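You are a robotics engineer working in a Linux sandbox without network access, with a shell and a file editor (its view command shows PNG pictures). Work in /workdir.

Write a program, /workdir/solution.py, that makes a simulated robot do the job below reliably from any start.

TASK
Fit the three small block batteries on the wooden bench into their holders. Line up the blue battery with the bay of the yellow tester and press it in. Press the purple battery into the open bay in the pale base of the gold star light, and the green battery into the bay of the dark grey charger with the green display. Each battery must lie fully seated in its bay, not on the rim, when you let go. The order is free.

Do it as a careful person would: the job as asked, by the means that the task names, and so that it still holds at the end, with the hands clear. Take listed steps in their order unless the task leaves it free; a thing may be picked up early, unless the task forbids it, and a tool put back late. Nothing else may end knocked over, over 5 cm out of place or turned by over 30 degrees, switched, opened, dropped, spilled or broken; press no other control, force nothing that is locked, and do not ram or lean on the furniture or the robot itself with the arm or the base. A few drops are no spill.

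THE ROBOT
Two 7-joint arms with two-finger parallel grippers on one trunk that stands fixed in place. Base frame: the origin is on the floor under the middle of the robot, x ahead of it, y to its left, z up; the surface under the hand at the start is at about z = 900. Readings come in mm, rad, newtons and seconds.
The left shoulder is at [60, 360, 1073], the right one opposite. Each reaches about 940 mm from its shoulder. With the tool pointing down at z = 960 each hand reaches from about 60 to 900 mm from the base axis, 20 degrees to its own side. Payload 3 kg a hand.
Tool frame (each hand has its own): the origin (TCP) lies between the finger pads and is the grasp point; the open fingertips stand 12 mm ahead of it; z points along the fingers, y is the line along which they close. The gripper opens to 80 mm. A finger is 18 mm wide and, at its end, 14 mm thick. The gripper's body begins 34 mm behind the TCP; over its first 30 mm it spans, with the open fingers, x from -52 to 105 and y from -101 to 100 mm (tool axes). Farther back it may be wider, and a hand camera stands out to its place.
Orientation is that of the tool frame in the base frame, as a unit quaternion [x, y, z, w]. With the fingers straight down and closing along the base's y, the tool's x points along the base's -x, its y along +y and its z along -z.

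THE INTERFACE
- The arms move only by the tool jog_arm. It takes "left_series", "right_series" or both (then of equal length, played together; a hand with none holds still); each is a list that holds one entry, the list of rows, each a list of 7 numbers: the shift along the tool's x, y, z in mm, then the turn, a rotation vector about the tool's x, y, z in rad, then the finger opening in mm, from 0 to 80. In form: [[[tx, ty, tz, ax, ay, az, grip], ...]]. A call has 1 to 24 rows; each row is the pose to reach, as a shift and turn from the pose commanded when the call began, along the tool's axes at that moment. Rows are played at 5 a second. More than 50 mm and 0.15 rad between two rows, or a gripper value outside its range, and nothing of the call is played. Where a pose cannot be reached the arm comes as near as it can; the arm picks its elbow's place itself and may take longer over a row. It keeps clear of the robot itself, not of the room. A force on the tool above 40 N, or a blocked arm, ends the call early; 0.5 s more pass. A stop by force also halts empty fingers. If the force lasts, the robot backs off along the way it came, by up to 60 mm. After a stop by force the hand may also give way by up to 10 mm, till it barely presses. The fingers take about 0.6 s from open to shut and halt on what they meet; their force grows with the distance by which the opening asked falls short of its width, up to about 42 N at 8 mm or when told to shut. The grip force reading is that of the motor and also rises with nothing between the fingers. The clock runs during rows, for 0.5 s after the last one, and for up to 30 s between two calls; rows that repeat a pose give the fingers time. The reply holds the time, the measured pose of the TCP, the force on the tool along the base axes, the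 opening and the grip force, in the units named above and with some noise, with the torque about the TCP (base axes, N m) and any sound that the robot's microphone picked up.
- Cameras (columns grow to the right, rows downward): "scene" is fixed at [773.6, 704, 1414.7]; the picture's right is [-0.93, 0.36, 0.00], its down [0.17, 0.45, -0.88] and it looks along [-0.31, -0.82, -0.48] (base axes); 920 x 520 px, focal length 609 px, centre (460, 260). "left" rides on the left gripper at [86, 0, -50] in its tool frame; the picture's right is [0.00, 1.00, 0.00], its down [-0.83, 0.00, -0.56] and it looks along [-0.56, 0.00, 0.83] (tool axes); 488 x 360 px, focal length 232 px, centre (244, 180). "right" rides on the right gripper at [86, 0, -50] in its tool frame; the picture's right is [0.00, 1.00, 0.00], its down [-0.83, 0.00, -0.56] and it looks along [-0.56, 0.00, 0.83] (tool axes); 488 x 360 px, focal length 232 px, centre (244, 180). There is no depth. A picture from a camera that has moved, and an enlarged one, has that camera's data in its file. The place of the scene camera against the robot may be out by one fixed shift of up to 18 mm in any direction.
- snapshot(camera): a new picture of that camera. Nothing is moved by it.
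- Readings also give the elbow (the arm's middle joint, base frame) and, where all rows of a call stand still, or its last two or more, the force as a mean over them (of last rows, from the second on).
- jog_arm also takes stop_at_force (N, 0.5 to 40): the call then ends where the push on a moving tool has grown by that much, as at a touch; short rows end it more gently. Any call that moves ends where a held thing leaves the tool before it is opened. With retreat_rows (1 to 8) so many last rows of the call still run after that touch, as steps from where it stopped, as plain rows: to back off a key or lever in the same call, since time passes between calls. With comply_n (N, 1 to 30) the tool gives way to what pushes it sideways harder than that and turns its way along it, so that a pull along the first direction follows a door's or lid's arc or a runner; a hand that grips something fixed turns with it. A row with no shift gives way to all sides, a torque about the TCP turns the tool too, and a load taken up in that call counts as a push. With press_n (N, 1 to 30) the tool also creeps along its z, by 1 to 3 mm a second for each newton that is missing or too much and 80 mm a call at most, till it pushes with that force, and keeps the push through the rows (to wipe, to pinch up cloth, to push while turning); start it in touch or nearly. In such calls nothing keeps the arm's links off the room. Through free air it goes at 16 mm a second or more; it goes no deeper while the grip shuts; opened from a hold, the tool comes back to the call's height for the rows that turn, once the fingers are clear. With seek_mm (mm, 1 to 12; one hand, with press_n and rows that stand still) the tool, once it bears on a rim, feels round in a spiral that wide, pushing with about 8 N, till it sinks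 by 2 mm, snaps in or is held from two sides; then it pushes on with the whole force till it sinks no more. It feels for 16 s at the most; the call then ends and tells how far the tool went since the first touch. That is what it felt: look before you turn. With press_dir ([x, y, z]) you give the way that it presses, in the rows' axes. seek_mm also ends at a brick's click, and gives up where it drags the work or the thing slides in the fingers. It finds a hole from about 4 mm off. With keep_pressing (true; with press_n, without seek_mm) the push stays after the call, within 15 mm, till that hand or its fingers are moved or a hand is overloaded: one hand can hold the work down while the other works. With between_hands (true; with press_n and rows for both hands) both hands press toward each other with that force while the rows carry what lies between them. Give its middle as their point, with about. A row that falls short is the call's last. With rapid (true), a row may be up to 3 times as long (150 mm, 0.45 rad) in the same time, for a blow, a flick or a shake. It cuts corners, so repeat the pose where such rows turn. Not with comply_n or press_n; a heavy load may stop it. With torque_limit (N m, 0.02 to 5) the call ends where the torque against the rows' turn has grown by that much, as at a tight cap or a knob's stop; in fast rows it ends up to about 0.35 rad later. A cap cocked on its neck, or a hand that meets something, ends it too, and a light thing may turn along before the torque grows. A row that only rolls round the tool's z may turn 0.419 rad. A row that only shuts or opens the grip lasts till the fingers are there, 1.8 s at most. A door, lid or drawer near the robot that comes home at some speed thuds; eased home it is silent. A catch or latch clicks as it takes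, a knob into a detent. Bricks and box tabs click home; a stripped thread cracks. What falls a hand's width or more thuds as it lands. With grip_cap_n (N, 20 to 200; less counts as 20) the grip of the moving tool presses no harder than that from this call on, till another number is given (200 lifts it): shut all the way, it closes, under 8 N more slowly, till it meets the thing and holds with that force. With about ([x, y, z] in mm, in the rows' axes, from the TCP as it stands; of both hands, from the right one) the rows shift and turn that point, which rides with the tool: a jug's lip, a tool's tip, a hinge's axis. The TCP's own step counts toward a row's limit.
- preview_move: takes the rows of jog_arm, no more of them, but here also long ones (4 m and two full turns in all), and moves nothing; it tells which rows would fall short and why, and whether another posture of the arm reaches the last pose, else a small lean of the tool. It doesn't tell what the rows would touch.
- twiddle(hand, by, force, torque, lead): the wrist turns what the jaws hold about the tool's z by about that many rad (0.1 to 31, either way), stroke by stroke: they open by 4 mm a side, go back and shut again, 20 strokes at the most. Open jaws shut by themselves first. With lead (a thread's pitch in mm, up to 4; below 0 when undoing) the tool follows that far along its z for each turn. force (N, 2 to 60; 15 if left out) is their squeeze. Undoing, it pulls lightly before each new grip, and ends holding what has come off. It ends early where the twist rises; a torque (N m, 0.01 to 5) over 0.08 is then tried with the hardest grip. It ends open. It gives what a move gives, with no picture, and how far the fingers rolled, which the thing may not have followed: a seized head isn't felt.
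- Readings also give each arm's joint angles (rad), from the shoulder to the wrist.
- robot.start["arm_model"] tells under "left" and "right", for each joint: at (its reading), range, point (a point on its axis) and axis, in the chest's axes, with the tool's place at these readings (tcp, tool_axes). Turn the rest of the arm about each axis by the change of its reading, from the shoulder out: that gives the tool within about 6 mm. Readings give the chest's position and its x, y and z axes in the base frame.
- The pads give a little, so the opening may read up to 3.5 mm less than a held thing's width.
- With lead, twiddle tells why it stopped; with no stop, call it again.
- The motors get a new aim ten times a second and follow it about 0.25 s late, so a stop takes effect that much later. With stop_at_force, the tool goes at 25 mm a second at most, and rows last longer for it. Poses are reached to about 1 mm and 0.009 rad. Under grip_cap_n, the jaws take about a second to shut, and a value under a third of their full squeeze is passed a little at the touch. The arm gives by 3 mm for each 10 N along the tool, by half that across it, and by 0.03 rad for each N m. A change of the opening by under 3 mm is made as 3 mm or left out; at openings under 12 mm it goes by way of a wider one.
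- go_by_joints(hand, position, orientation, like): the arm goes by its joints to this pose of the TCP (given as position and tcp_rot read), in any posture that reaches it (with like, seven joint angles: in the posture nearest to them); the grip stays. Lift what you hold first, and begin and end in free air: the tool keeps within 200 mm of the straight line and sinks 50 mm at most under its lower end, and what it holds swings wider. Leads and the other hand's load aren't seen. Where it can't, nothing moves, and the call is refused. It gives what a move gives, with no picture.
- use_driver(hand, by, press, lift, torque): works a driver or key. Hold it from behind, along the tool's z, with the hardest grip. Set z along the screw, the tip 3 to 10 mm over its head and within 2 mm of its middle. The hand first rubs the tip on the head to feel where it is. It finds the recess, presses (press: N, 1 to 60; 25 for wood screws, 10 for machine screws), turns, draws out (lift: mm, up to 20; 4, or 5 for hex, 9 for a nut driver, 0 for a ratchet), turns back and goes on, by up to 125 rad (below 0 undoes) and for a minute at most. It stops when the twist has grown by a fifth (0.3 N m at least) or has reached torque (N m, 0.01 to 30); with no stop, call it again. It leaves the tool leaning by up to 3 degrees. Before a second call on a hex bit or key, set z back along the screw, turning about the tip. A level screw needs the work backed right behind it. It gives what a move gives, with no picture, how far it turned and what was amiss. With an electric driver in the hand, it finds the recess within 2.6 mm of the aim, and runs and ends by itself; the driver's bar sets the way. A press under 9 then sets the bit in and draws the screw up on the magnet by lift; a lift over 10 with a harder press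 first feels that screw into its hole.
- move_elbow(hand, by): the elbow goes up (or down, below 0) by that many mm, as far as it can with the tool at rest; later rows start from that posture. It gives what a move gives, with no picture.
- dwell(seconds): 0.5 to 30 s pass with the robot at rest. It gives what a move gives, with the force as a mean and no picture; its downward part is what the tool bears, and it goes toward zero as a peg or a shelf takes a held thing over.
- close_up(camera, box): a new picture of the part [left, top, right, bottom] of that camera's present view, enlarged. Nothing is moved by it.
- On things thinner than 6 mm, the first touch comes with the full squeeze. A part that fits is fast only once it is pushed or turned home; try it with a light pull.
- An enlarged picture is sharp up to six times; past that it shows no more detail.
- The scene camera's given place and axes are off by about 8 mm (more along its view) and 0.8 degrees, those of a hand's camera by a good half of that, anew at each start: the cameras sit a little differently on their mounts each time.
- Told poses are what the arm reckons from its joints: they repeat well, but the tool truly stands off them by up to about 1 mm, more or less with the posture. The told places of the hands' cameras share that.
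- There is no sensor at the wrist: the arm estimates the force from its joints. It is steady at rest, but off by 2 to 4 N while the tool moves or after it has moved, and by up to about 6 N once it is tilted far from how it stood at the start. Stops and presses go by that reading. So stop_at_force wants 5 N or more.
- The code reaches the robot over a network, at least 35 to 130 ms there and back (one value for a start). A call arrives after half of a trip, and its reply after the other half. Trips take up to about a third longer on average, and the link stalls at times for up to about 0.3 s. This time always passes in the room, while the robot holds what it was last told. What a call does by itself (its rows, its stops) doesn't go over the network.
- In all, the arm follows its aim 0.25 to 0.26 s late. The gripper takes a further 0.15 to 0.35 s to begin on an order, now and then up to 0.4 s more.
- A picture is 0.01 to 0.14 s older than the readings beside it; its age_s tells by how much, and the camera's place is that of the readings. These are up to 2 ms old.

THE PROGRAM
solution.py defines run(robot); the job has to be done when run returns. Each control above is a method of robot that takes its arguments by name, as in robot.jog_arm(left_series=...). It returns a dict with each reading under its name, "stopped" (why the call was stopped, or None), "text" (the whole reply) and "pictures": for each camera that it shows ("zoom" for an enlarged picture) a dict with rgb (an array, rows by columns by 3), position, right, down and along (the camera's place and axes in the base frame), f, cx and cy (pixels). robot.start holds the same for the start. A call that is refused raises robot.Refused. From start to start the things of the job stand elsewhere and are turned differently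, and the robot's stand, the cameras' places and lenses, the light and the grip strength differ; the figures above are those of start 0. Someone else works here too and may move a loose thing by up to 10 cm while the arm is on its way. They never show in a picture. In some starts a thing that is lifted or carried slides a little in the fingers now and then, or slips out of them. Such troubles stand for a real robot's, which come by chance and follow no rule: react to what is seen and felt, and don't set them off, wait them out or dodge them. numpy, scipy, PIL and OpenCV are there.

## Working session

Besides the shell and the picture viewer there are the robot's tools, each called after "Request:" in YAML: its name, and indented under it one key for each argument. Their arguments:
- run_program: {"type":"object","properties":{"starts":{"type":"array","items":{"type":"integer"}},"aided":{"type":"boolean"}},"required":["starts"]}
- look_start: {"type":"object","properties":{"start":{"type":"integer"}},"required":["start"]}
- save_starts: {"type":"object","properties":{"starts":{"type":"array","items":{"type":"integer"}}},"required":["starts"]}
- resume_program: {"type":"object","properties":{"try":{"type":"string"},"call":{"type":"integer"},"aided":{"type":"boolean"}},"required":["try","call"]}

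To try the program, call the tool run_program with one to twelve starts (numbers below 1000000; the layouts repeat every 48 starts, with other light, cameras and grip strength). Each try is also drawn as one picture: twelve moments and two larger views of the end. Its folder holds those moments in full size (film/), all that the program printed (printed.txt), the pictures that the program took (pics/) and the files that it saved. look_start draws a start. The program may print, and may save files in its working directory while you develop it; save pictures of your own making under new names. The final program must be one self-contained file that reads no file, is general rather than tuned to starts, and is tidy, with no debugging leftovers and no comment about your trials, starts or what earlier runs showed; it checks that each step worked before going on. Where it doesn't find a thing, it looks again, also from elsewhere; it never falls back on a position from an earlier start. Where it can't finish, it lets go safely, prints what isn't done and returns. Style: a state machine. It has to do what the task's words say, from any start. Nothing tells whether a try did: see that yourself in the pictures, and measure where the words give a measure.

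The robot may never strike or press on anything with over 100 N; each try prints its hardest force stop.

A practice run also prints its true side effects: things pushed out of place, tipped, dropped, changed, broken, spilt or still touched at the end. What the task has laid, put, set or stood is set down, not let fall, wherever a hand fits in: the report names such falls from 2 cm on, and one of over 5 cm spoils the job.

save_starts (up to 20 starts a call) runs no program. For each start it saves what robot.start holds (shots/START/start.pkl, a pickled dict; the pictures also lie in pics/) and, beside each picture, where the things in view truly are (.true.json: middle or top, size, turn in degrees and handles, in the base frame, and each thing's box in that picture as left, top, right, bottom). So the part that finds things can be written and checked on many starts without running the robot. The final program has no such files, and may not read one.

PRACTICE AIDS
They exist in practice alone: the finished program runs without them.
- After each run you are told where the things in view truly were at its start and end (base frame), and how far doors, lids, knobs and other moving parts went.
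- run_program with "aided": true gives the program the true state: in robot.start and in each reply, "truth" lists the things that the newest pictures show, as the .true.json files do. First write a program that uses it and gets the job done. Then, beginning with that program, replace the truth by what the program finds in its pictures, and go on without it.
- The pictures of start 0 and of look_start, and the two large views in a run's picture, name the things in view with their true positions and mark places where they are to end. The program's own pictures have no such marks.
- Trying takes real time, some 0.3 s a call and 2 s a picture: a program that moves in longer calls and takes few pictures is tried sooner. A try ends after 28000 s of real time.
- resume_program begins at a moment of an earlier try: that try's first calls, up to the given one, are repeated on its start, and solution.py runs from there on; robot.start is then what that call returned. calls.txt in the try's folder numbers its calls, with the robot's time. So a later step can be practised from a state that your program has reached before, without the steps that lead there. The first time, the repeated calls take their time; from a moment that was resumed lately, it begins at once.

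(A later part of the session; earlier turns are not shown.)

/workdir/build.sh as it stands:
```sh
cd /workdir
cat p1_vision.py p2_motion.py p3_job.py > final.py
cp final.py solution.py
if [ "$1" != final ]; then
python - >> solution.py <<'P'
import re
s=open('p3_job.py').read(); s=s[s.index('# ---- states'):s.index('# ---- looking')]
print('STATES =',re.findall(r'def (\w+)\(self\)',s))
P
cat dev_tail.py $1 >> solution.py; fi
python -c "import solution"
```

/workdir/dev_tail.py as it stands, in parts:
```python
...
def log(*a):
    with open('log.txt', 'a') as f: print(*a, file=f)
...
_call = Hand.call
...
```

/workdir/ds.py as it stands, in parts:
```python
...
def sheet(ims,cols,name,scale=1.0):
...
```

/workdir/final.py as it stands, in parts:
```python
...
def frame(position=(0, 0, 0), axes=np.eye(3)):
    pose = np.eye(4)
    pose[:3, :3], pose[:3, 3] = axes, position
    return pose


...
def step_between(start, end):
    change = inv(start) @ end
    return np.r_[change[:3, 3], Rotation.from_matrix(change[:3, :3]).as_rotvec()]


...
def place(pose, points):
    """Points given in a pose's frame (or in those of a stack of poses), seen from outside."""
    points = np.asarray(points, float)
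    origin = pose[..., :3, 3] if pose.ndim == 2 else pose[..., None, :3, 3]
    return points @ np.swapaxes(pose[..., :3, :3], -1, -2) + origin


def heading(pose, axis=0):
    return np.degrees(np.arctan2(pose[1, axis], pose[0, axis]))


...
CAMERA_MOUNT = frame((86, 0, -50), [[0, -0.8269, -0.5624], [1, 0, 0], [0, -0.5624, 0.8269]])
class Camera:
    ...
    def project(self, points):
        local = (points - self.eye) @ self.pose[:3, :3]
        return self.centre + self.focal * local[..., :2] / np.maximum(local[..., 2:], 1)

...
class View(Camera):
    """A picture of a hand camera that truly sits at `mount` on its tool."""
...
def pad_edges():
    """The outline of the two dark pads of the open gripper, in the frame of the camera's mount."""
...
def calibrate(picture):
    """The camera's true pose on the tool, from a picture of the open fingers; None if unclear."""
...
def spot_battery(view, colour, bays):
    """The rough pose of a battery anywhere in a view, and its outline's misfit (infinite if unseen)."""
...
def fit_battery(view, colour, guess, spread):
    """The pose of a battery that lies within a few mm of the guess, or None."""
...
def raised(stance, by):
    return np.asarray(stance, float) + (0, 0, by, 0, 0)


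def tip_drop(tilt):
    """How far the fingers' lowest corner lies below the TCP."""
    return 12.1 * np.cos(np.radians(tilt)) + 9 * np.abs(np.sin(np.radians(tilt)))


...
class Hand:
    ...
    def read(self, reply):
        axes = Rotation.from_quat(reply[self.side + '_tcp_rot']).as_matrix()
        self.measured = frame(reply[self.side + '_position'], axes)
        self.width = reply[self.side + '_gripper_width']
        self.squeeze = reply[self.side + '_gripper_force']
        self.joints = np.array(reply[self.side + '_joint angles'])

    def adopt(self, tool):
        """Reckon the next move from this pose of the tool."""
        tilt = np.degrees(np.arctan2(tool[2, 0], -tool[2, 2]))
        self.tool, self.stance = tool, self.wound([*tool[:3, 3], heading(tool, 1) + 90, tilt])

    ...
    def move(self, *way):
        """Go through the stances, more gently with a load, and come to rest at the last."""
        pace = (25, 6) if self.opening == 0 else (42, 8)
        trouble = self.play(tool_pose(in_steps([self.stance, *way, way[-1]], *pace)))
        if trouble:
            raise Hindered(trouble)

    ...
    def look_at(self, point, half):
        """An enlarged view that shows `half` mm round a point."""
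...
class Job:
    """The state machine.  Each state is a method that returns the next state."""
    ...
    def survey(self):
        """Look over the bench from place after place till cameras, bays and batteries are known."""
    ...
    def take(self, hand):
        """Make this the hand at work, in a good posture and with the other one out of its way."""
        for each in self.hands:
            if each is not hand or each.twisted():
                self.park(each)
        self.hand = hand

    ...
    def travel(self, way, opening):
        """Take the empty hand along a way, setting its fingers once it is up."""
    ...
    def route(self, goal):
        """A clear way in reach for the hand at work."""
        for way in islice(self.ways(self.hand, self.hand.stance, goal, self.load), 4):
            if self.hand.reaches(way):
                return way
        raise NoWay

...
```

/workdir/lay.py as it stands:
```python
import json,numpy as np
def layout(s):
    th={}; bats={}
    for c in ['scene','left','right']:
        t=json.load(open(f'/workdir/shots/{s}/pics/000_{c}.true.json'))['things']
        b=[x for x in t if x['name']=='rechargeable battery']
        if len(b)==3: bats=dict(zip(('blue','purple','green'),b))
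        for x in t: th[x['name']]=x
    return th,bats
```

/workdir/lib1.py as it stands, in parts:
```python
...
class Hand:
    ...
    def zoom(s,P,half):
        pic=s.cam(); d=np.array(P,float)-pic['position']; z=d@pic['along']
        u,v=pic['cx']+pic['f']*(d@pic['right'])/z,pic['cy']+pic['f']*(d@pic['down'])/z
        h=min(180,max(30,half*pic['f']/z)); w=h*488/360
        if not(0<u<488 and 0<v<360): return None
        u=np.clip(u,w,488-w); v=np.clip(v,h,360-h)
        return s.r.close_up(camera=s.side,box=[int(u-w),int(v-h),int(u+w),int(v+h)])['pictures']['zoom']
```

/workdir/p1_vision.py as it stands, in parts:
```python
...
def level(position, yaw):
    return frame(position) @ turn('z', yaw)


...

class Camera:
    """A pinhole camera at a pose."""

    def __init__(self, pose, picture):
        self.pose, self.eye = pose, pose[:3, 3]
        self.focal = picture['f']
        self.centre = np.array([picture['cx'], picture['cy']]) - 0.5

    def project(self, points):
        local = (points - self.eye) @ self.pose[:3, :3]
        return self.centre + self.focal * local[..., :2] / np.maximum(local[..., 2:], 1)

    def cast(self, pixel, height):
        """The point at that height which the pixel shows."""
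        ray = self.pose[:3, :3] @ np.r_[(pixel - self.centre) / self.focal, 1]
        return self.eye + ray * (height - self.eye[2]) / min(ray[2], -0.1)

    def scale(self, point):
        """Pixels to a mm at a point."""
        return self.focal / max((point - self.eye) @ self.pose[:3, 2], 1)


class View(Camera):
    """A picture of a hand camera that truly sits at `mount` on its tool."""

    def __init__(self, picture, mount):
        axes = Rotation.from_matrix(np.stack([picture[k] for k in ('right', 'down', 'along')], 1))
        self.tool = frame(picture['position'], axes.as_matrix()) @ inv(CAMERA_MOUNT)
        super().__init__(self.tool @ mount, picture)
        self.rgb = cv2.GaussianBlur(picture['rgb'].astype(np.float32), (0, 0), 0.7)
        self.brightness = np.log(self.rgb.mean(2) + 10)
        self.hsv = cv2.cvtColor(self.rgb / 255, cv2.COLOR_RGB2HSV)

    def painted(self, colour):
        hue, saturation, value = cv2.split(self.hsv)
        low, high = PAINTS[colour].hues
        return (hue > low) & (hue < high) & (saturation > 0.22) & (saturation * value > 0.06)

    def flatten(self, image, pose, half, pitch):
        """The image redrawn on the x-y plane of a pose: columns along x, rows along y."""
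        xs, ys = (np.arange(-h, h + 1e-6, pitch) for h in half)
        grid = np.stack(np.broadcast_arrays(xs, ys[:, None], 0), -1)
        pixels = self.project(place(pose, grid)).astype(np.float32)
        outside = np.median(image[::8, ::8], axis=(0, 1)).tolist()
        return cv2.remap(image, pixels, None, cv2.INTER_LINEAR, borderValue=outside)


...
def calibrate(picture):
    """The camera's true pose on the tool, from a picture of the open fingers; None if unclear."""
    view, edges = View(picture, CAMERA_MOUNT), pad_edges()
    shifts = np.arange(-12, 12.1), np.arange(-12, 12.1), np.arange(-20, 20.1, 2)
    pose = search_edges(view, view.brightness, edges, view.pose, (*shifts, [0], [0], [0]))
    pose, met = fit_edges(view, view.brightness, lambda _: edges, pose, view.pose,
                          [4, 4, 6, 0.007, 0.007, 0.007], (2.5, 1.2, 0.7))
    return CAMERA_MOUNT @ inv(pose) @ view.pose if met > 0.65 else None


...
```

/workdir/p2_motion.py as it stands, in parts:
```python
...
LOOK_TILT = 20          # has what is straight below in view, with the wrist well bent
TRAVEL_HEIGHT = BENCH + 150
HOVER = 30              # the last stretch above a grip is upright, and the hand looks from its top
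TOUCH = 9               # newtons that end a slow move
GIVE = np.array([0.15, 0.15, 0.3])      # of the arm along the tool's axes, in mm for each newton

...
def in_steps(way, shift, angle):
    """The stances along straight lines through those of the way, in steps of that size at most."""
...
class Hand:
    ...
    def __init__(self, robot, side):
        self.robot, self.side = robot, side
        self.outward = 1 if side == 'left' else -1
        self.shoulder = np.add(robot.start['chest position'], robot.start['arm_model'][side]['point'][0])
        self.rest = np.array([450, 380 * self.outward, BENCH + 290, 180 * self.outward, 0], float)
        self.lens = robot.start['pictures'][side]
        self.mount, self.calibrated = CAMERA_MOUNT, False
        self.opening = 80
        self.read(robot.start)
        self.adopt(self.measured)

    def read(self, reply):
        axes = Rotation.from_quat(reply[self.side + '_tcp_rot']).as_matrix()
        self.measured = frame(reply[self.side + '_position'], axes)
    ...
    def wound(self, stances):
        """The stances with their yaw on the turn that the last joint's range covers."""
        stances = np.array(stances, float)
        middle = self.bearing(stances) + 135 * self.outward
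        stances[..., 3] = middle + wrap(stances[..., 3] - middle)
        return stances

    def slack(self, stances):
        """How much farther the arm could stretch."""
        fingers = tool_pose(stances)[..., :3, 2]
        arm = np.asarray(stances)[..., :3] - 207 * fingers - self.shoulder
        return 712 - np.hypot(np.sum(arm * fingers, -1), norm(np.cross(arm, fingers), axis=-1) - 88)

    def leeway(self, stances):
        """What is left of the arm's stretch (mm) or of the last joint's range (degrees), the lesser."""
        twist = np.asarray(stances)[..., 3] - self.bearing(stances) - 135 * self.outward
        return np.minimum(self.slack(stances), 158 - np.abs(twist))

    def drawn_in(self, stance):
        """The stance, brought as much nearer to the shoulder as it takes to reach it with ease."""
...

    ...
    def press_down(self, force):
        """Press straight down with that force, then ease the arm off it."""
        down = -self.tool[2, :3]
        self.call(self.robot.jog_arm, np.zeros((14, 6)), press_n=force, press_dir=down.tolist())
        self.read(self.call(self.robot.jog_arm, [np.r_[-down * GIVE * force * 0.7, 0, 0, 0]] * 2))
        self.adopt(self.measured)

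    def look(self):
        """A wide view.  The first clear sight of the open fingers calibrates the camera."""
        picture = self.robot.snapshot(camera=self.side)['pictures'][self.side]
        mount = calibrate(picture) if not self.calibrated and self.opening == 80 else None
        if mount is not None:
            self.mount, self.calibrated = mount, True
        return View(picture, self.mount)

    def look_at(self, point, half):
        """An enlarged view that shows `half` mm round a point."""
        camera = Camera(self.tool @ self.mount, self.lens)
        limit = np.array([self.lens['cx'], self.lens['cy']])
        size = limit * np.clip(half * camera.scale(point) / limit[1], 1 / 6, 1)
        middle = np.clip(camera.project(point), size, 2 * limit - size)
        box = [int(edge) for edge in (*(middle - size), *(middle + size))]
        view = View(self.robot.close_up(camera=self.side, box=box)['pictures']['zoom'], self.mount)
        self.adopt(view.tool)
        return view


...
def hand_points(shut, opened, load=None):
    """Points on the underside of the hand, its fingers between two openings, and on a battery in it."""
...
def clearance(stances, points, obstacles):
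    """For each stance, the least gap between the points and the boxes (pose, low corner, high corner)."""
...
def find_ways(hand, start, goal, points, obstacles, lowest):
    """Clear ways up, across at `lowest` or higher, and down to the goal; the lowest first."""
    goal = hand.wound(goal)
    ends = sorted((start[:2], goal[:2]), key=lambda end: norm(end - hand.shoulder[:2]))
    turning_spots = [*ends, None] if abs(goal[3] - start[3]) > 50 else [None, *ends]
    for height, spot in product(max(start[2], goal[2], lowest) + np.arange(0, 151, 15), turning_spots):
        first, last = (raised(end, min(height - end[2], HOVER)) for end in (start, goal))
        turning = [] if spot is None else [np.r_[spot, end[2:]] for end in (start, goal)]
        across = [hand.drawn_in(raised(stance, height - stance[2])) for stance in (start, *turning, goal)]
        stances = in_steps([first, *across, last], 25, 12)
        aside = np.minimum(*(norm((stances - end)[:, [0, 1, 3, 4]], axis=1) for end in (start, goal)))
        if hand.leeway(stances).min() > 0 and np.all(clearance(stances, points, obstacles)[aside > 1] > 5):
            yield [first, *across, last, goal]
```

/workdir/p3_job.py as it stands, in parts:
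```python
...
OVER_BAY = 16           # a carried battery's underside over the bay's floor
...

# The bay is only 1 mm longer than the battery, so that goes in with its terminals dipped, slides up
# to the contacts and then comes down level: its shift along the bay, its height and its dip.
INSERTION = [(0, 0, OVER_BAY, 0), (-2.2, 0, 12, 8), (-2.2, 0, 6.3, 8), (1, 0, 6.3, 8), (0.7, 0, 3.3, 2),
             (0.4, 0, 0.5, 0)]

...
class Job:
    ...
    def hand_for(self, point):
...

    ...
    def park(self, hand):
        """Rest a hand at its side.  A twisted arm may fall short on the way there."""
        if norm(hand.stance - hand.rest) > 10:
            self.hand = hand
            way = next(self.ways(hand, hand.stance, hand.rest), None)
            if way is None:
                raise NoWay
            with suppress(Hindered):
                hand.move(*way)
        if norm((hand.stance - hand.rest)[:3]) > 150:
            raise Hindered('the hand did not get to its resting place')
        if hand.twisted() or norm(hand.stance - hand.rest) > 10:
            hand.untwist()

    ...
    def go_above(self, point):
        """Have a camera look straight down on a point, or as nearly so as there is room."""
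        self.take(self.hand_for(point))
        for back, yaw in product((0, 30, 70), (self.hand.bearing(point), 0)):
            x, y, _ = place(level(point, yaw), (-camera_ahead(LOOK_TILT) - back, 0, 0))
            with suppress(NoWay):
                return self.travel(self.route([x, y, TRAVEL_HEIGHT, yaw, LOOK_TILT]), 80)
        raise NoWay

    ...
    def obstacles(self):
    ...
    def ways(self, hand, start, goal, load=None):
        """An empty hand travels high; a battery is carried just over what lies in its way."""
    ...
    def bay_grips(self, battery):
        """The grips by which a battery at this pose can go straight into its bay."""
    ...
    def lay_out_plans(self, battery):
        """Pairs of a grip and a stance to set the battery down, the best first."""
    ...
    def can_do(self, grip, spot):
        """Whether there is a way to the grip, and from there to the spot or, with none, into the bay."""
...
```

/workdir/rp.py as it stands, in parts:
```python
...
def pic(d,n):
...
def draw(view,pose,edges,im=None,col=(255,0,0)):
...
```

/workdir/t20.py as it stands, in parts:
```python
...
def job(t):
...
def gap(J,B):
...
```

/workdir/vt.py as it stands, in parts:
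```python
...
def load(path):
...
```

```bash
cd /workdir && cat > zstat.py <<'E'
import re,sys,glob,numpy as np,collections
for d in sorted(sum([glob.glob(a) for a in sys.argv[1:]],[])):
    z=collections.defaultdict(list); b=collections.defaultdict(list); cal={}; st=None
    for l in open(d+'/log.txt'):
        w=l.split()
        if not w: continue
        if w[0]=='==': st,col,side=w[1:4]
        n=[float(x) for x in re.findall(r'-?\d+\.?\d*',l)]
        if w[0]=='cal' and n: cal['left' if not cal else 'right']=n[2]
        if w[0]=='bat' and w[1]!='None' and st=='approach' and n[5]<20 and n[2]<915: z[side].append(n[2]-908.25)
        if w[0]=='bay' and w[1]!='None' and st=='line_up': b[side].append(n[2]-{'blue':930.7,'green':932.7,'purple':922.7}[col])
    print(d[5:],' | '.join('%s cal %5.1f bat %5.1f bay %5.1f'%(s[0],cal.get(s,np.nan),np.mean(z[s]) if z[s] else np.nan,np.mean(b[s]) if b[s] else np.nan) for s in('left','right')))
E
python zstat.py 'runs/016*' 'runs/017*' 2>/dev/null; python - <<'E'
from rp import *; from ds import sheet
d='runs/017_start231'; ims=[]
for side in ('left','right'):
    n=int(sorted(glob.glob(f'{d}/pics/*_{side}.png'))[1].split('/')[-1][:3]); p=pic(d,n); m=calibrate(p); v=View(p,CAMERA_MOUNT)
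    pose=v.pose@inv(m)@CAMERA_MOUNT
    big=cv2.resize(p['rgb'],None,fx=5,fy=5,interpolation=cv2.INTER_CUBIC)
    for e in (v.project(place(pose,pad_edges()[:,:2]))+0.5)*5-0.5: cv2.line(big,tuple((e[0]*16).astype(int)),tuple((e[1]*16).astype(int)),(255,0,0),1,cv2.LINE_AA,4)
    for s in (slice(0,7),slice(7,14)):
        c=(v.project(place(pose,pad_edges()[s,:2])).reshape(-1,2).mean(0)*5).astype(int); ims.append(big[c[1]-170:c[1]+170,c[0]-150:c[0]+150])
    print(step_between(CAMERA_MOUNT,m)*[1,1,1,57,57,57],p['f'])
sheet(ims,4,'a.png')
E
```

```text
016_start119 l cal  -1.3 bat   nan bay   nan | r cal  -2.9 bat   0.1 bay  -0.2
016_start129 l cal  -4.5 bat  -1.2 bay  -1.2 | r cal   6.5 bat   0.2 bay   0.7
016_start135 l cal  -0.5 bat  -0.4 bay  -0.3 | r cal   2.1 bat   0.1 bay  -0.1
016_start141 l cal  12.1 bat  -0.1 bay   1.0 | r cal  -2.5 bat   0.1 bay   0.5
017_start199 l cal   5.6 bat  -0.2 bay   0.3 | r cal  -1.9 bat   0.2 bay   0.0
017_start200 l cal  -3.8 bat   0.1 bay   0.8 | r cal   5.6 bat  -0.1 bay  -0.3
017_start202 l cal   5.1 bat  -0.8 bay   0.5 | r cal   6.8 bat  -0.8 bay  -0.0
017_start203 l cal  -3.9 bat  -0.5 bay  -0.3 | r cal   1.0 bat   0.1 bay   0.1
017_start208 l cal   0.8 bat  -0.6 bay   0.2 | r cal   1.9 bat   0.4 bay   1.0
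017_start215 l cal   0.1 bat  -0.4 bay   0.0 | r cal   2.0 bat  -0.2 bay   0.2
017_start219 l cal  -9.1 bat  -0.4 bay   0.2 | r cal   3.3 bat   0.1 bay   0.1
017_start225 l cal   7.8 bat  -0.2 bay  -0.1 | r cal  -4.8 bat   0.0 bay   0.2
017_start231 l cal   3.9 bat  -0.0 bay   1.4 | r cal -10.6 bat  -3.7 bay  -3.5
017_start237 l cal  -1.2 bat   nan bay   nan | r cal   6.2 bat   nan bay   nan
[ 1.9 -2.6  3.9  0.2 -0.2 -0.3] 232.4
[  1.3  -3.3 -10.6   0.1  -0.2  -0.3] 232.4
```

View /workdir/v/a.png

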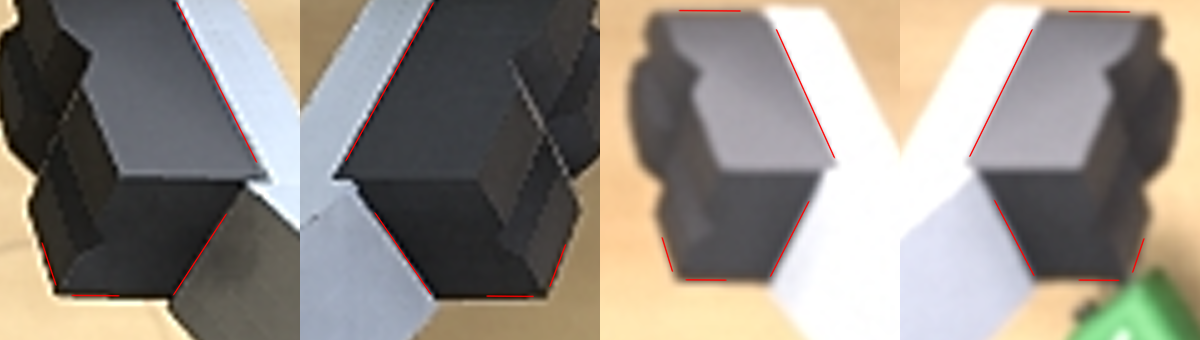

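```bash
cd /workdir && python - <<'E'
from rp import *; from ds import sheet
d='runs/017_start231'; ims=[]
fs=sorted(glob.glob(f'{d}/pics/*_right.png')); print([f.split('/')[-1][:3] for f in fs])
for f in fs:
    p=pic(d,int(f.split('/')[-1][:3])); m=calibrate(p); print(f[-13:],None if m is None else step_between(CAMERA_MOUNT,m)*[1,1,1,57,57,57],p['f'],p['cx'],p['cy'], [k for k in p if k not in('rgb','f','cx','cy','position','right','down','along')])
p=pic(d,int(fs[1].split('/')[-1][:3])); m=calibrate(p)
zs=[int(f.split('/')[-1][:3]) for f in sorted(glob.glob(f'{d}/pics/*zoom.png'))]; print(zs)
ims=[p['rgb']]
for n in zs:
    q=pic(d,n); v=View(q,m)
    if abs(v.tool[0,3]-745.9)<2 or (abs(v.tool[0,3]-620.8)<2 and v.tool[2,3]<924.5):
        w=43.2 if v.tool[0,3]>700 else 57.1
        E=pad_edges(); E[:,:2]=place(CAMERA_MOUNT,E[:,:2].reshape(-1,3)).reshape(-1,2,3); E[:7,:2,1]-=40-w/2; E[7:,:2,1]+=40-w/2
        ims.append(draw(v,v.tool,E)); print(n,q['f'])
sheet(ims,3,'a.png',0.85)
E
```

```text
['000', '017', '088', '112', '149', '167', '189', '218']
000_right.png None 714.3 460.0 260.0 ['age_s']
017_right.png [  1.3  -3.3 -10.6   0.1  -0.2  -0.3] 232.4 244.0 180.0 ['age_s']
088_right.png [  1.3  -3.5 -10.5   0.1  -0.2  -0.3] 232.4 244.0 180.0 ['age_s']
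112_right.png [  1.1  -3.5 -10.4   0.   -0.1  -0.3] 232.4 244.0 180.0 ['age_s']
149_right.png [  1.1  -3.7 -10.5   0.   -0.1  -0.3] 232.4 244.0 180.0 ['age_s']
167_right.png [  1.2  -3.8 -11.1   0.1  -0.2  -0.3] 232.4 244.0 180.0 ['age_s']
189_right.png [  1.3  -3.5 -10.8   0.1  -0.2  -0.4] 232.4 244.0 180.0 ['age_s']
218_right.png [  1.3  -3.5 -10.5   0.   -0.2  -0.3] 232.4 244.0 180.0 ['age_s']
[7, 8, 18, 28, 34, 52, 56, 60, 65, 67, 73, 78, 89, 95, 113, 117, 121, 123, 127, 130, 135, 140, 150, 155, 168, 173, 190, 195, 198, 202, 204, 210, 214]
121 508.5
123 525.0
130 525.0
```

View /workdir/v/a.png

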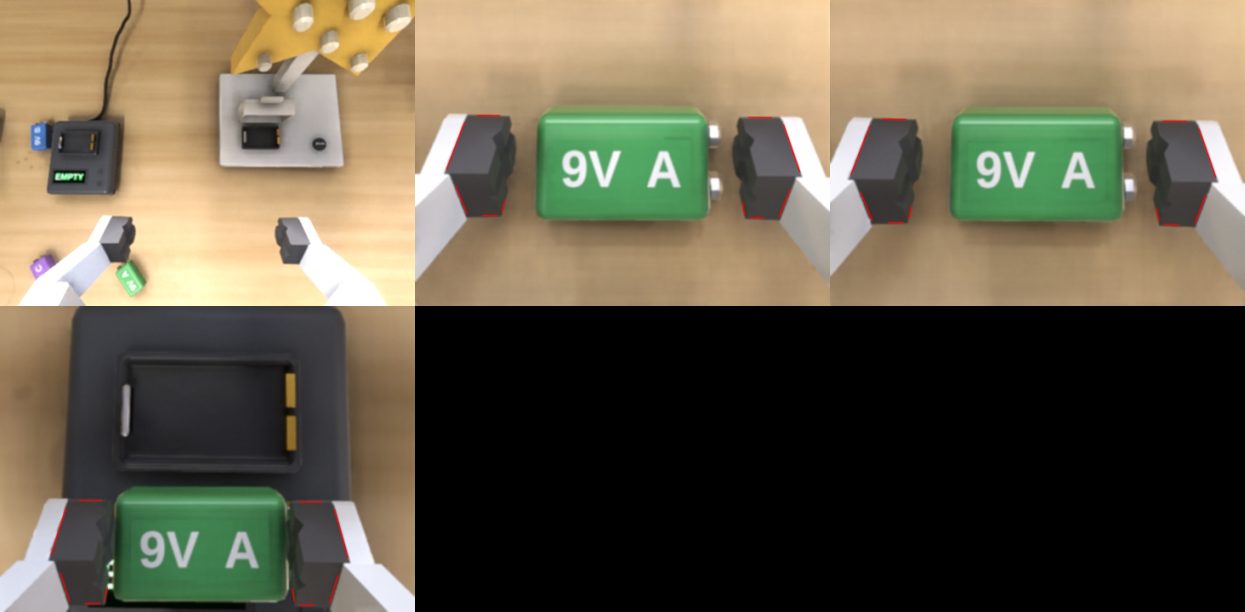

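```bash
cd /workdir && cat > x_touch.py <<'E'

def run(robot):
    J = Job(robot); J.survey()
    for hand, y in ((J.hands[1], -230), (J.hands[0], 130)):
        J.take(hand)
        for tilt in (0, 42):
            J.travel(J.route([600, y, 900 + tip_drop(tilt) + 4, 0, tilt]), 80)
            for f in (5, 10):
                r = _call(hand, robot.jog_arm, np.zeros((20, 6)), press_n=f, press_dir=(-hand.tool[2, :3]).tolist())
                log('XX', hand.side, tilt, f, 'tip z', r[hand.side + '_position'][2] - tip_drop(tilt), r[hand.side + '_force'])
            hand.read(r); hand.adopt(hand.measured)
            for k in range(4):
                r = _call(hand, robot.jog_arm, [np.r_[hand.tool[2, :3] * 1.5, 0, 0, 0]] * 3)
                log('XX   ease', r[hand.side + '_position'][2] - tip_drop(tilt), r[hand.side + '_force'])
            hand.read(r); hand.adopt(hand.measured)
            hand.move(raised(hand.stance, 30))
        J.colour = 'green'
        J.travel(J.route([*place(J.batteries['green'], (0, 0, 0))[:2] - np.array([30, 0]), 960, 0, 42]), 80)
        for z in (0, 60, 140):
            hand.move(raised(hand.stance, z - (hand.stance[2] - 960)))
            v = hand.look_at(J.batteries['green'][:3, 3], 45)
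            rough, _ = spot_battery(v, 'green', J.bays)
            fit_battery(v, 'green', rough, [20, 20, 10, 0.05, 0.05, 0.3])
E
sh build.sh x_touch.py
```

```text
(no output)
```

Request:
run_program:
  starts: [231]

```text
start 231: the program ran to its end; ended at 138 s after 69 calls; force stops 0; side effects: none; picture: runs/019_start231/film.png
truly, at the start (base frame, mm): rechargeable battery middle [797.0, 22.0, 908.0], turned 9.0 degrees; battery tester bay top [803.0, 150.0, 930.0], turned -90.0 degrees; rechargeable battery middle [584.0, -12.0, 908.0], turned 33.0 degrees; star light battery bay top [793.0, -345.0, 922.0], turned -90.0 degrees; rechargeable battery middle [577.0, -143.0, 908.0], turned 38.0 degrees; battery charger bay top [780.0, -60.0, 932.0], turned -90.0 degrees; battery tester test key middle [712.0, 150.0, 931.0], slid to -0.0 (shut 0.0, open 2.0); bubble wand wheel middle [823.0, 470.0, 1060.0], turned to 0.0 degrees (shut 0.0, open 360.0); battery tester middle [758.0, 150.0, 921.0], turned -90.0 degrees; star marquee light middle [828.0, -380.0, 1075.0], turned -90.0 degrees; bubble feed cup middle [793.0, 470.0, 951.0], turned 180.0 degrees; bubble mix beaker middle [568.0, 550.0, 970.0], turned 180.0 degrees; star light battery lid middle [830.0, -345.0, 954.0], turned to 85.0 degrees (shut 0.0, open 85.0); star marquee light power switch middle [783.0, -440.0, 923.0], slid to -0.0 (shut 0.0, open 2.0); bubble machine middle [848.0, 470.0, 1000.0], turned -90.0 degrees
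truly, at the end (base frame, mm): rechargeable battery middle [797.0, 22.0, 908.0], turned 9.0 degrees; battery tester bay top [803.0, 150.0, 930.0], turned -90.0 degrees; rechargeable battery middle [584.0, -12.0, 908.0], turned 33.0 degrees; star light battery bay top [793.0, -345.0, 922.0], turned -90.0 degrees; rechargeable battery middle [577.0, -143.0, 908.0], turned 38.0 degrees; battery charger bay top [780.0, -60.0, 932.0], turned -90.0 degrees; battery charger middle [760.0, -60.0, 922.0], turned -90.0 degrees; hire bench second drawer middle [651.0, -193.0, 797.0], slid to 0.0 (shut 0.0, open 320.0); star light battery lid middle [830.0, -345.0, 954.0], turned to 85.0 degrees (shut 0.0, open 85.0); battery tester test key middle [712.0, 150.0, 931.0], slid to -0.0 (shut 0.0, open 2.0); star marquee light middle [828.0, -380.0, 1075.0], turned -90.0 degrees; battery tester middle [758.0, 150.0, 921.0], turned -90.0 degrees; star marquee light power switch middle [783.0, -440.0, 923.0], slid to -0.0 (shut 0.0, open 2.0); battery charger cord middle [962.0, -104.0, 939.0]
truly, parts that move: battery tester test key slides from 0 (shut) to 2 (open) mm: -0 at the start, -0 to -0 on the way, -0 at the end; bubble wand wheel turns from 0 (shut) to 360 (open) degrees: 0 at the start, 0 to 0 on the way, 0 at the end; star light battery lid turns from 0 (shut) to 85 (open) degrees: 85 at the start, 85 to 85 on the way, 85 at the end; star marquee light power switch slides from 0 (shut) to 2 (open) mm: -0 at the start, -0 to -0 on the way, -0 at the end; hire bench second drawer slides from 0 (shut) to 320 (open) mm: 0 at the start, 0 to 0 on the way, 0 at the end
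```

```bash
cd /workdir && cut -c1-110 runs/019_start231/log.txt
```

```text
== survey None left [ 625.3  235.2 1251.5  180.     0. ] [ 0.1  0.1  0.1  1.5 -0.   1.6  0.2]
   cal [ 1.9 -2.6  3.9]
   bay [804.9 149.1 933.7] yaw -89.7 sl 0.0 
   bay [782.1 -56.9 939.4] yaw -90.1 sl 0.0 
   cal [  1.3  -3.3 -10.6]
   bay [ 791.4 -345.4  919.4] yaw -89.9 sl 0.0 
XX right 0 5 tip z 900.0 [-3.0, -3.5, 5.9]
XX right 0 10 tip z 900.0 [-4.6, -3.6, 10.7]
XX   ease 900.0 [-3.0, -3.2, 5.9]
XX   ease 900.0 [-2.2, -3.1, 3.5]
XX   ease 901.1 [-0.5, -2.9, 1.6]
XX   ease 902.6 [-0.3, -1.7, 1.0]
XX right 42 5 tip z 899.9857721544938 [-0.9, 0.3, 6.8]
XX right 42 10 tip z 899.9857721544938 [-1.2, -0.1, 9.5]
XX   ease 899.9857721544938 [-0.9, 0.1, 7.0]
XX   ease 899.9857721544938 [-0.4, -0.2, 2.0]
XX   ease 900.9857721544938 [-0.1, 0.0, 1.2]
XX   ease 902.6857721544939 [-1.1, -0.8, 0.8]
   bat [ 575.9 -145.1  904.4] yaw 37.7 sl 0.5 h 45.2 
   bat [ 575.4 -145.5  904.6] yaw 37.7 sl 0.8 h 108.2 
   bat [ 574.6 -145.7  904.7] yaw 37.7 sl 0.9 h 188.8 
XX left 0 5 tip z 900.3 [-2.3, 1.0, 5.0]
XX left 0 10 tip z 900.3 [-4.2, 2.0, 9.4]
XX   ease 900.3 [-3.5, 1.6, 7.5]
XX   ease 900.3 [-2.0, 0.9, 3.4]
XX   ease 900.3 [-1.4, 0.7, 1.9]
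XX   ease 900.5 [-0.8, 0.5, -0.2]
XX left 42 5 tip z 899.9857721544938 [-0.1, -0.6, 3.3]
XX left 42 10 tip z 899.9857721544938 [-1.0, 0.3, 9.8]
XX   ease 899.9857721544938 [-0.6, 0.0, 7.6]
XX   ease 899.9857721544938 [-0.4, -0.2, 5.5]
XX   ease 900.0857721544938 [0.1, -0.9, 1.8]
XX   ease 900.0857721544938 [-0.7, 1.1, -0.6]
   bat [ 576.6 -144.9  908.3] yaw 37.9 sl 1.3 h 45.0 
   bat [ 577.2 -145.4  908.9] yaw 37.9 sl 0.5 h 104.9 
   bat [ 577.8 -146.1  909.4] yaw 37.8 sl 0.1 h 183.6 
```

Request:
save_starts:
  starts: [231,237,219,203]

```text
shots/231: start.pkl, pics/000_scene.true.json, pics/000_right.true.json, pics/000_left.true.json
shots/237: start.pkl, pics/000_scene.true.json, pics/000_right.true.json, pics/000_left.true.json
shots/219: start.pkl, pics/000_scene.true.json, pics/000_right.true.json, pics/000_left.true.json
shots/203: start.pkl, pics/000_scene.true.json, pics/000_right.true.json, pics/000_left.true.json
```

```bash
cd /workdir && python - <<'E'
import pickle,glob
from final import *
np.set_printoptions(precision=2,suppress=True,linewidth=190)
for d in sorted(glob.glob('shots/*'),key=lambda d:int(d.split('/')[1])):
    s=pickle.load(open(d+'/start.pkl','rb')); o=[]
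    for side in('left','right'):
        p=s['pictures'][side]
        T=frame(s[side+'_position'],Rotation.from_quat(s[side+'_tcp_rot']).as_matrix())
        C=frame(p['position'],Rotation.from_matrix(np.stack([p[k] for k in('right','down','along')],1)).as_matrix())
        o.append(step_between(CAMERA_MOUNT,inv(T)@C)*[1,1,1,57.3,57.3,57.3])
    if np.abs(o).max()>0.35 or int(d.split('/')[1])>100: print(d,*o,p['f'],p['rgb'].shape)
print(s['right_position'],s['right_tcp_rot'],{k:v for k,v in p.items() if k!='rgb'})
E
```

```text
shots/0 [-0.54  0.14 -0.03  0.01  0.06 -0.16] [-0.2   0.14 -0.39 -0.   -0.05 -0.1 ] 232.4 (360, 488, 3)
shots/1 [-1.17  0.11 -0.16 -0.03  0.05 -0.17] [-0.2  -0.33 -0.59 -0.03  0.01 -0.09] 232.4 (360, 488, 3)
shots/2 [-0.5  -0.4  -0.66 -0.11  0.06 -0.03] [ 0.   -0.55 -0.62 -0.08  0.02 -0.03] 232.4 (360, 488, 3)
shots/3 [ 0.6   0.18  0.09 -0.13 -0.02 -0.02] [-0.1   0.56 -0.11 -0.04  0.   -0.03] 232.4 (360, 488, 3)
shots/4 [-0.2   0.72  0.01 -0.03 -0.   -0.04] [-0.6   0.26 -0.03  0.02 -0.02 -0.07] 232.4 (360, 488, 3)
shots/5 [-0.7  -0.52 -0.48 -0.01  0.02  0.05] [-0.27 -0.31 -0.97 -0.04  0.06 -0.02] 232.4 (360, 488, 3)
shots/6 [ 0.5   0.06 -0.44  0.03  0.01  0.07] [ 0.6   0.22  0.03  0.04 -0.01  0.08] 232.4 (360, 488, 3)
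shots/7 [ 0.2  -0.69 -0.23  0.01  0.03  0.05] [ 0.3   0.14 -0.39  0.03  0.05 -0.02] 232.4 (360, 488, 3)
shots/8 [-1.1  -0.27 -0.31  0.02  0.07  0.04] [-0.17 -0.43  0.1   0.05  0.08 -0.01] 232.4 (360, 488, 3)
shots/9 [ 0.6   0.   -0.36  0.03  0.07 -0.  ] [ 0.23  0.47 -0.16  0.04  0.13  0.04] 232.4 (360, 488, 3)
shots/10 [-0.6   0.18  0.09 -0.03  0.1   0.07] [-0.47 -0.3  -0.45  0.06  0.09  0.02] 232.4 (360, 488, 3)
shots/11 [-0.2  -0.8  -0.42 -0.07 -0.07  0.01] [ 0.23 -0.45 -0.76  0.03 -0.03 -0.02] 232.4 (360, 488, 3)
shots/12 [ 0.43 -0.11 -0.2  -0.09 -0.01  0.  ] [ 0.3   0.41  0.28 -0.07 -0.05  0.05] 232.4 (360, 488, 3)
shots/13 [-0.3  -0.67 -0.79  0.03 -0.09 -0.  ] [ 0.6  -0.55 -0.62 -0.03 -0.09  0.03] 232.4 (360, 488, 3)
shots/14 [ 0.7   0.17  0.11  0.08 -0.07  0.01] [ 0.13  0.39 -0.05  0.05 -0.08 -0.07] 232.4 (360, 488, 3)
shots/15 [ 0.    0.75  0.15 -0.02  0.04 -0.01] [-0.47  0.1   0.03 -0.03  0.06 -0.08] 232.4 (360, 488, 3)
shots/16 [-0.6   0.07 -0.28  0.   -0.11  0.03] [ 0.   -0.71 -0.73 -0.02 -0.09  0.  ] 232.4 (360, 488, 3)
shots/17 [-0.47 -0.03 -0.84  0.06  0.05  0.02] [ 0.3  -0.47 -0.56  0.02  0.01  0.03] 232.4 (360, 488, 3)
shots/18 [-0.3  -0.41 -1.   -0.03 -0.05 -0.02] [-0.07 -0.24 -0.89 -0.04  0.01 -0.08] 232.4 (360, 488, 3)
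shots/19 [-0.33 -0.04 -0.66 -0.04  0.05  0.11] [ 0.1  -0.41 -0.64 -0.05  0.02  0.13] 232.4 (360, 488, 3)
shots/20 [-0.6   0.09 -0.3   0.03 -0.03  0.1 ] [-0.27 -0.33 -0.59  0.02  0.    0.02] 232.4 (360, 488, 3)
shots/21 [ 0.   -0.44 -0.78 -0.08  0.02 -0.01] [ 0.33 -0.34 -0.39 -0.14  0.01 -0.07] 232.4 (360, 488, 3)
shots/22 [-0.1  -0.63 -0.67 -0.   -0.09 -0.08] [ 0.4  -0.44 -0.42 -0.04 -0.13 -0.06] 232.4 (360, 488, 3)
shots/23 [ 0.   -0.33 -0.59  0.03 -0.02 -0.01] [ 0.6   0.12 -0.53 -0.   -0.02 -0.04] 232.4 (360, 488, 3)
shots/24 [ 0.1  -0.58 -0.75 -0.    0.03 -0.02] [ 0.3  -0.41 -0.28 -0.02  0.01 -0.02] 232.4 (360, 488, 3)
shots/25 [-0.07  0.39  0.14 -0.12  0.03  0.03] [-0.3   0.47 -0.16 -0.06 -0.03  0.12] 232.4 (360, 488, 3)
shots/26 [ 0.7   0.13 -0.19 -0.03 -0.13 -0.03] [ 0.4   0.36  0.   -0.03 -0.14  0.04] 232.4 (360, 488, 3)
shots/27 [-0.9   0.12 -0.53  0.04  0.08  0.04] [-0.1  -0.66 -0.45  0.09  0.07  0.1 ] 232.4 (360, 488, 3)
shots/28 [ 0.43  0.29 -0.08 -0.09  0.09  0.08] [-0.17  0.61 -0.19 -0.12  0.07  0.01] 232.4 (360, 488, 3)
shots/29 [-0.6   0.58  0.03  0.03  0.04  0.02] [-0.8  -0.12  4.27  0.02  0.04  0.06] 232.4 (360, 488, 3)
shots/30 [ 0.83 -0.34 -0.56  0.02 -0.14  0.03] [ 0.8   0.59 -0.33  0.   -0.1   0.13] 232.4 (360, 488, 3)
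shots/31 [-0.24  0.63  0.15  0.03 -0.03  0.05] [-0.67 -0.01 -0.16  0.02 -0.03  0.06] 232.4 (360, 488, 3)
shots/32 [ 0.3  -0.55 -0.62  0.08 -0.12  0.03] [ 0.6  -0.13 -0.69  0.05 -0.11 -0.04] 232.4 (360, 488, 3)
shots/33 [-0.14  0.39 -0.03  0.02  0.04  0.14] [-0.5   0.11 -0.17 -0.04 -0.    0.16] 232.4 (360, 488, 3)
shots/34 [ 0.3   0.8   0.42  0.03 -0.04 -0.02] [-0.2   0.4  -0.06  0.07 -0.   -0.06] 232.4 (360, 488, 3)
shots/35 [ 0.8   0.    0.   -0.    0.02 -0.04] [-0.13  0.67 -0.1  -0.   -0.   -0.05] 232.4 (360, 488, 3)
shots/36 [ 0.   -0.69 -0.59  0.04  0.02  0.01] [ 0.2  -0.3  -0.45  0.05  0.04  0.  ] 232.4 (360, 488, 3)
shots/37 [ 0.5   0.17 -0.25  0.03  0.03 -0.01] [-0.4   0.72  0.01  0.05  0.02  0.03] 232.4 (360, 488, 3)
shots/38 [ 0.3   0.8   0.06 -0.    0.05 -0.03] [-0.07  0.31 -0.27 -0.    0.12 -0.07] 232.4 (360, 488, 3)
shots/39 [-0.97 -0.3  -0.45 -0.04  0.   -0.  ] [-0.3  -0.66 -0.81 -0.02  0.02 -0.01] 232.4 (360, 488, 3)
shots/40 [-0.3  -0.77 -0.65 -0.03  0.03 -0.02] [ 0.77 -0.21 -0.75 -0.01  0.02  0.  ] 232.4 (360, 488, 3)
shots/41 [ 0.   -0.58 -0.75 -0.03 -0.11  0.03] [ 0.1  -0.27 -0.67 -0.01 -0.1   0.04] 232.4 (360, 488, 3)
shots/42 [-0.5   0.25 -0.19  0.   -0.06  0.02] [-0.67  0.03 -0.58  0.04 -0.01 -0.05] 232.4 (360, 488, 3)
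shots/43 [ 0.4  -2.57 -0.66  0.06  0.03  0.03] [ 0.93  0.02 -0.39  0.1   0.03 -0.02] 232.4 (360, 488, 3)
shots/44 [-0.3   0.17  0.11  0.03 -0.01 -0.08] [-0.5  -0.33 -0.59  0.02 -0.01 -0.04] 232.4 (360, 488, 3)
shots/45 [-0.67  0.14 -0.03  0.01  0.05 -0.02] [-0.87  0.   -0.36  0.05  0.06 -0.05] 232.4 (360, 488, 3)
shots/46 [-0.8   0.39 -0.22 -0.02 -0.04  0.06] [-0.37 -0.11 -0.56 -0.1   0.04  0.06] 232.4 (360, 488, 3)
shots/47 [ 0.4  -0.35 -0.72  0.04 -0.04  0.07] [ 0.6   0.34 -0.5   0.05 -0.05  0.05] 232.4 (360, 488, 3)
shots/203 [ 0.    0.36  0.36 -0.1   0.   -0.06] [-0.5   0.28 -0.05 -0.12  0.02  0.02] 232.4 (360, 488, 3)
shots/219 [ 0.13  0.3   0.09  0.03  0.12 -0.06] [-0.33  0.03 -0.22 -0.02  0.08  0.06] 232.4 (360, 488, 3)
shots/231 [-0.2   0.83  0.2  -0.05 -0.13  0.01] [-0.5   0.22  3.41 -0.02 -0.13  0.01] 232.4 (360, 488, 3)
shots/237 [-0.07  0.64 -0.05 -0.02  0.02 -0.05] [-0.27  0.25 -0.19 -0.03 -0.02 -0.03] 232.4 (360, 488, 3)
[556.0, -226.6, 1172.1] [0.001, 1.0, 0.0, 0.0] {'position': array([ 470.1, -226.7, 1222.4]), 'right': array([ 0.,  1., -0.]), 'down': array([ 0.83, -0.  ,  0.56]), 'along': array([ 0.56, -0.  , -0.83]), 'f': 232.4, 'cx': 244.0, 'cy': 180.0, 'age_s': 0.119}
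```

```bash
cd /workdir && python - <<'E'
import re
def sub(f,a,b,n=1):
    s=open(f).read(); assert s.count(a)>=1,(f,a); open(f,'w').write(s.replace(a,b) if n==0 else s.replace(a,b,n))
sub('p1_vision.py','''    """A picture of a hand camera that truly sits at `mount` on its tool."""

    def __init__(self, picture, mount):
        axes = Rotation.from_matrix(np.stack([picture[k] for k in ('right', 'down', 'along')], 1))
        self.tool = frame(picture['position'], axes.as_matrix()) @ inv(CAMERA_MOUNT)
        super().__init__(self.tool @ mount, picture)
''','''    """A picture of a hand camera that sits at `mount` on a tool."""

    def __init__(self, picture, tool, mount):
        super().__init__(tool @ mount, picture)
        self.tool = tool
''')
sub('p1_vision.py','''class Camera:
''','''def told_pose(picture):
    """Where the robot takes the camera of a picture to be."""
    axes = Rotation.from_matrix(np.stack([picture[name] for name in ('right', 'down', 'along')], 1))
    return frame(picture['position'], axes.as_matrix())


class Camera:
''')
sub('p1_vision.py','View(picture, CAMERA_MOUNT), pad_edges()','View(picture, frame(), CAMERA_MOUNT), pad_edges()')
sub('p2_motion.py','''        self.mount, self.calibrated = CAMERA_MOUNT, False
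        self.opening = 80
        self.read(robot.start)
        self.adopt(self.measured)
''','''        self.opening = 80
        self.read(robot.start)
        self.adopt(self.measured)
        self.told_mount = frame(place(inv(self.measured), self.lens['position']), CAMERA_MOUNT[:3, :3])
        self.mount, self.calibrated = self.told_mount, False
''')
sub('p2_motion.py','''    def look(self):
''','''    def view(self, picture):
        return View(picture, told_pose(picture) @ inv(self.told_mount), self.mount)

    def look(self):
''')
sub('p2_motion.py','        return View(picture, self.mount)\n\n    def look_at','        return self.view(picture)\n\n    def look_at')
sub('p2_motion.py',"View(self.robot.close_up(camera=self.side, box=box)['pictures']['zoom'], self.mount)","self.view(self.robot.close_up(camera=self.side, box=box)['pictures']['zoom'])")
sub('p2_motion.py',"GIVE = np.array([0.15, 0.15, 0.3])      # of the arm along the tool's axes, in mm for each newton","GIVE = 0.33             # mm that the arm gives for each newton")
sub('p2_motion.py',"-down * GIVE * force * 0.7","-down * GIVE * force")
sub('p3_job.py','''# The bay is only 1 mm longer than the battery, so that goes in with its terminals dipped, slides up
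# to the contacts and then comes down level: its shift along the bay, its height and its dip.
INSERTION = [(0, 0, OVER_BAY, 0), (-2.2, 0, 12, 8), (-2.2, 0, 6.3, 8), (1, 0, 6.3, 8), (0.7, 0, 3.3, 2),
             (0.4, 0, 0.5, 0)]''','''# The bay is only 1 mm longer than the battery, so that goes in with its terminals dipped, slides up
# to the contacts and stays against them as it comes down level: its shift in the bay, and its dip.
INSERTION = [(0, 0, OVER_BAY, 0), (-2.2, 0, 12, 8), (-2.2, 0, 6.3, 8), (0.7, 0, 6.3, 8), (1.4, 0, 4.8, 5),
             (1.8, 0, 3.3, 2), (1.8, 0, 0.5, 0)]''')
E
sh build.sh; cat > t21.py <<'E'
from t20 import *
J=job((853,250)); J.batteries={'blue':level([939,85,908],121),'green':level([669,-188,908],0),'purple':level([548,-91,908],0)}; J.colour='green'
h=J.hands[0]; start=np.array([872.4,109,1049.9,-17.1,19.9]); print(h.leeway(start),h.slack(start))
goal=h.wound(h.rest); pts=hand_points(60,60)
for height,spot in product([1190,1205],[goal[:2],start[:2],None]):
    first,last=(raised(end,min(height-end[2],HOVER)) for end in (start,goal))
    turning=[] if spot is None else [np.r_[spot,end[2:]] for end in (start,goal)]
    across=[h.drawn_in(raised(s,height-s[2])) for s in (start,*turning,goal)]
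    st=in_steps([first,*across,last],25,12); print(h.leeway(st).round(),clearance(st,pts,J.obstacles()).min())
E
python t21.py
```

```text
0.6951293430648775 0.6951293430648775
[ -1.   3.   7.   9.  11.  23.  22.  21.  21.  20.  19.  18.  17.  17.  15.  14.  13.  12.  10.   9.   7.   5.   3.  15.  26.  38.  49.  61.  73.  84.  96. 107. 119. 131. 142. 154. 151.
 139. 128. 116. 116. 116.] 50.0
[ -1.   3.   7.   9.  11.  11.   9.   6.   0.  -7. -14. -21. -27. -32. -35. -35. -34. -30. -24. -17.  -8.   0.   9.  30.  50.  69.  89. 100. 101. 102. 104. 105. 106. 108. 110. 112. 114.
 116. 116.] 50.0
[ -1.   3.   7.   9.  11.  27.  41.  54.  64.  75.  85.  95. 105. 115. 125. 135. 145. 154. 152. 143. 134. 125. 116. 116.] 50.0
[ -1.   2.   6.   8.   9.  10.  23.  22.  21.  21.  20.  19.  18.  17.  16.  15.  14.  13.  12.  10.   9.   7.   5.   3.  15.  26.  38.  49.  61.  73.  84.  96. 107. 119. 131. 142. 154.
 151. 139. 128. 116. 116. 116.] 50.0
[ -1.   2.   6.   8.   9.  10.  10.   9.   5.  -1.  -7. -15. -22. -28. -33. -35. -36. -35. -31. -25. -18. -10.  -1.   8.  28.  47.  66.  85. 100. 101. 102. 104. 105. 106. 108. 110. 112.
 114. 116. 116.] 50.0
[ -1.   2.   6.   8.   9.  10.  26.  40.  51.  62.  72.  81.  91. 101. 112. 125. 135. 144. 154. 152. 143. 134. 125. 116. 116.] 50.0
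```

```bash
cd /workdir && cat > sub.py <<'E'
def sub(f,a,b):
    s=open(f).read(); assert s.count(a)==1,(f,s.count(a),a); open(f,'w').write(s.replace(a,b))
E
python - <<'E'
from sub import sub
sub('p2_motion.py',"        if hand.leeway(stances).min() > 0 and np.all(clearance(stances, points, obstacles)[aside > 1] > 5):",
"        in_reach = hand.leeway(stances).min() > min(hand.leeway(start), 0) - 3\n        if in_reach and np.all(clearance(stances, points, obstacles)[aside > 1] > 5):")
sub('p3_job.py',"""            way = next(self.ways(hand, hand.stance, hand.rest), None)
            if way is None:
                raise NoWay
            with suppress(Hindered):
                hand.move(*way)
""","""            up = hand.drawn_in(raised(hand.stance, hand.rest[2] - hand.stance[2]))
            straight_back = [up, np.r_[hand.rest[:3], up[3:]], hand.rest]
            with suppress(Hindered):
                hand.move(*next(self.ways(hand, hand.stance, hand.rest), straight_back))
""")
sub('p3_job.py',"self.route([x, y, TRAVEL_HEIGHT, yaw, LOOK_TILT]), 80)","self.route(self.hand.drawn_in([x, y, TRAVEL_HEIGHT, yaw, LOOK_TILT])), 80)")
E
sh build.sh; cat > t22.py <<'E'
# planner coverage after the other worker's move (10 cm any way)
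from t20 import *
from multiprocessing import Pool
def one(a):
    s,c,ang,dist=a
    th,b=layout(s); t=th['battery tester bay']['top'][:2]; J=job(t)
    J.batteries={k:level([*b[k]['centre'][:2],908.25],b[k]['yaw']) for k in b}; J.colour=c
    B=J.batteries[c]; B[:2,3]+=dist*np.array([np.cos(ang),np.sin(ang)])
    if gap(J,B)<8 or min(norm((B-J.batteries[k])[:2,3]) for k in b if k!=c)<55: return None
    if B[0,3]<t[0]-330: return None
    J.hand=J.hand_for(B[:3,3])
    for g,spot in islice(chain([(g,None) for g in J.bay_grips(B)],J.lay_out_plans(B)),12):
        if J.can_do(g,spot): return True,getattr(g,'skew',0)
    return False,t,B[:2,3].round(),(B[:2,3]-t).round(),round(heading(B)),round(gap(J,B))
if __name__=='__main__':
    rng=np.random.default_rng(0); A=[]
    for s in range(48):
        th,b=layout(s)
        for c in b:
            for k in range(12):
                ang=rng.uniform(0,6.283); A.append((s,c,ang,rng.uniform(80,100)))
    P=np.array([layout(s)[1][c]['centre'][:2] for s,c,_,_ in A])+[(d*np.cos(a),d*np.sin(a)) for _,_,a,d in A]
    far=[a for a,p in zip(A,P) if p[0]>760]; print(len(A),len(far))
    R=[r for r in Pool(4).map(one,far) if r]
    for r in R:
        if not r[0]: print(*r[1:])
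    print(sum(not r[0] for r in R),len(R),'skewed',sum(r[0] and r[1]!=0 for r in R))
E
nproc; time OMP_NUM_THREADS=1 python t22.py
```

```text
2
1728 249
[853.0, 250.0] [909. -61.] [  56. -311.] -70 31
[853.0, 250.0] [ 890. -120.] [  37. -370.] -70 31
[853.0, 200.0] [903.  64.] [  50. -136.] -38 20
[853.0, 200.0] [775. 438.] [-78. 238.] -62 159
[853.0, 250.0] [ 930. -139.] [  77. -389.] -26 18
[853.0, 250.0] [943. -62.] [  90. -312.] -26 53
[903.0, 200.0] [956.  35.] [  53. -165.] 178 10
[903.0, 200.0] [973. 124.] [ 70. -76.] 178 14
[903.0, 200.0] [975.  63.] [  72. -137.] 178 29
[903.0, 200.0] [966. 106.] [ 63. -94.] 178 30
[903.0, 200.0] [966.  98.] [  63. -102.] 178 38
[853.0, 250.0] [925. 373.] [ 72. 123.] -26 54
[853.0, 250.0] [918. 395.] [ 65. 145.] -26 72
[853.0, 250.0] [851. 424.] [ -2. 174.] -157 102
[853.0, 250.0] [816. 453.] [-37. 203.] -157 131
[853.0, 250.0] [771. 486.] [-82. 236.] -157 164
[853.0, 250.0] [955. -49.] [ 102. -299.] 69 65
[853.0, 250.0] [ 902. -129.] [  49. -379.] 69 26
[853.0, 250.0] [ 906. -143.] [  53. -393.] 69 12
[853.0, 250.0] [ 915. -132.] [  62. -382.] 69 23
[853.0, 150.0] [804. 343.] [-49. 193.] 49 118
[853.0, 250.0] [941. 200.] [ 88. -50.] 123 33
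[853.0, 250.0] [955. 137.] [ 102. -113.] 123 48
[853.0, 250.0] [938. 115.] [  85. -135.] 123 43
[853.0, 250.0] [949. 139.] [  96. -111.] 123 46
25 86 skewed 0
real	0m35.112s
user	1m5.005s
sys	0m2.719s
```

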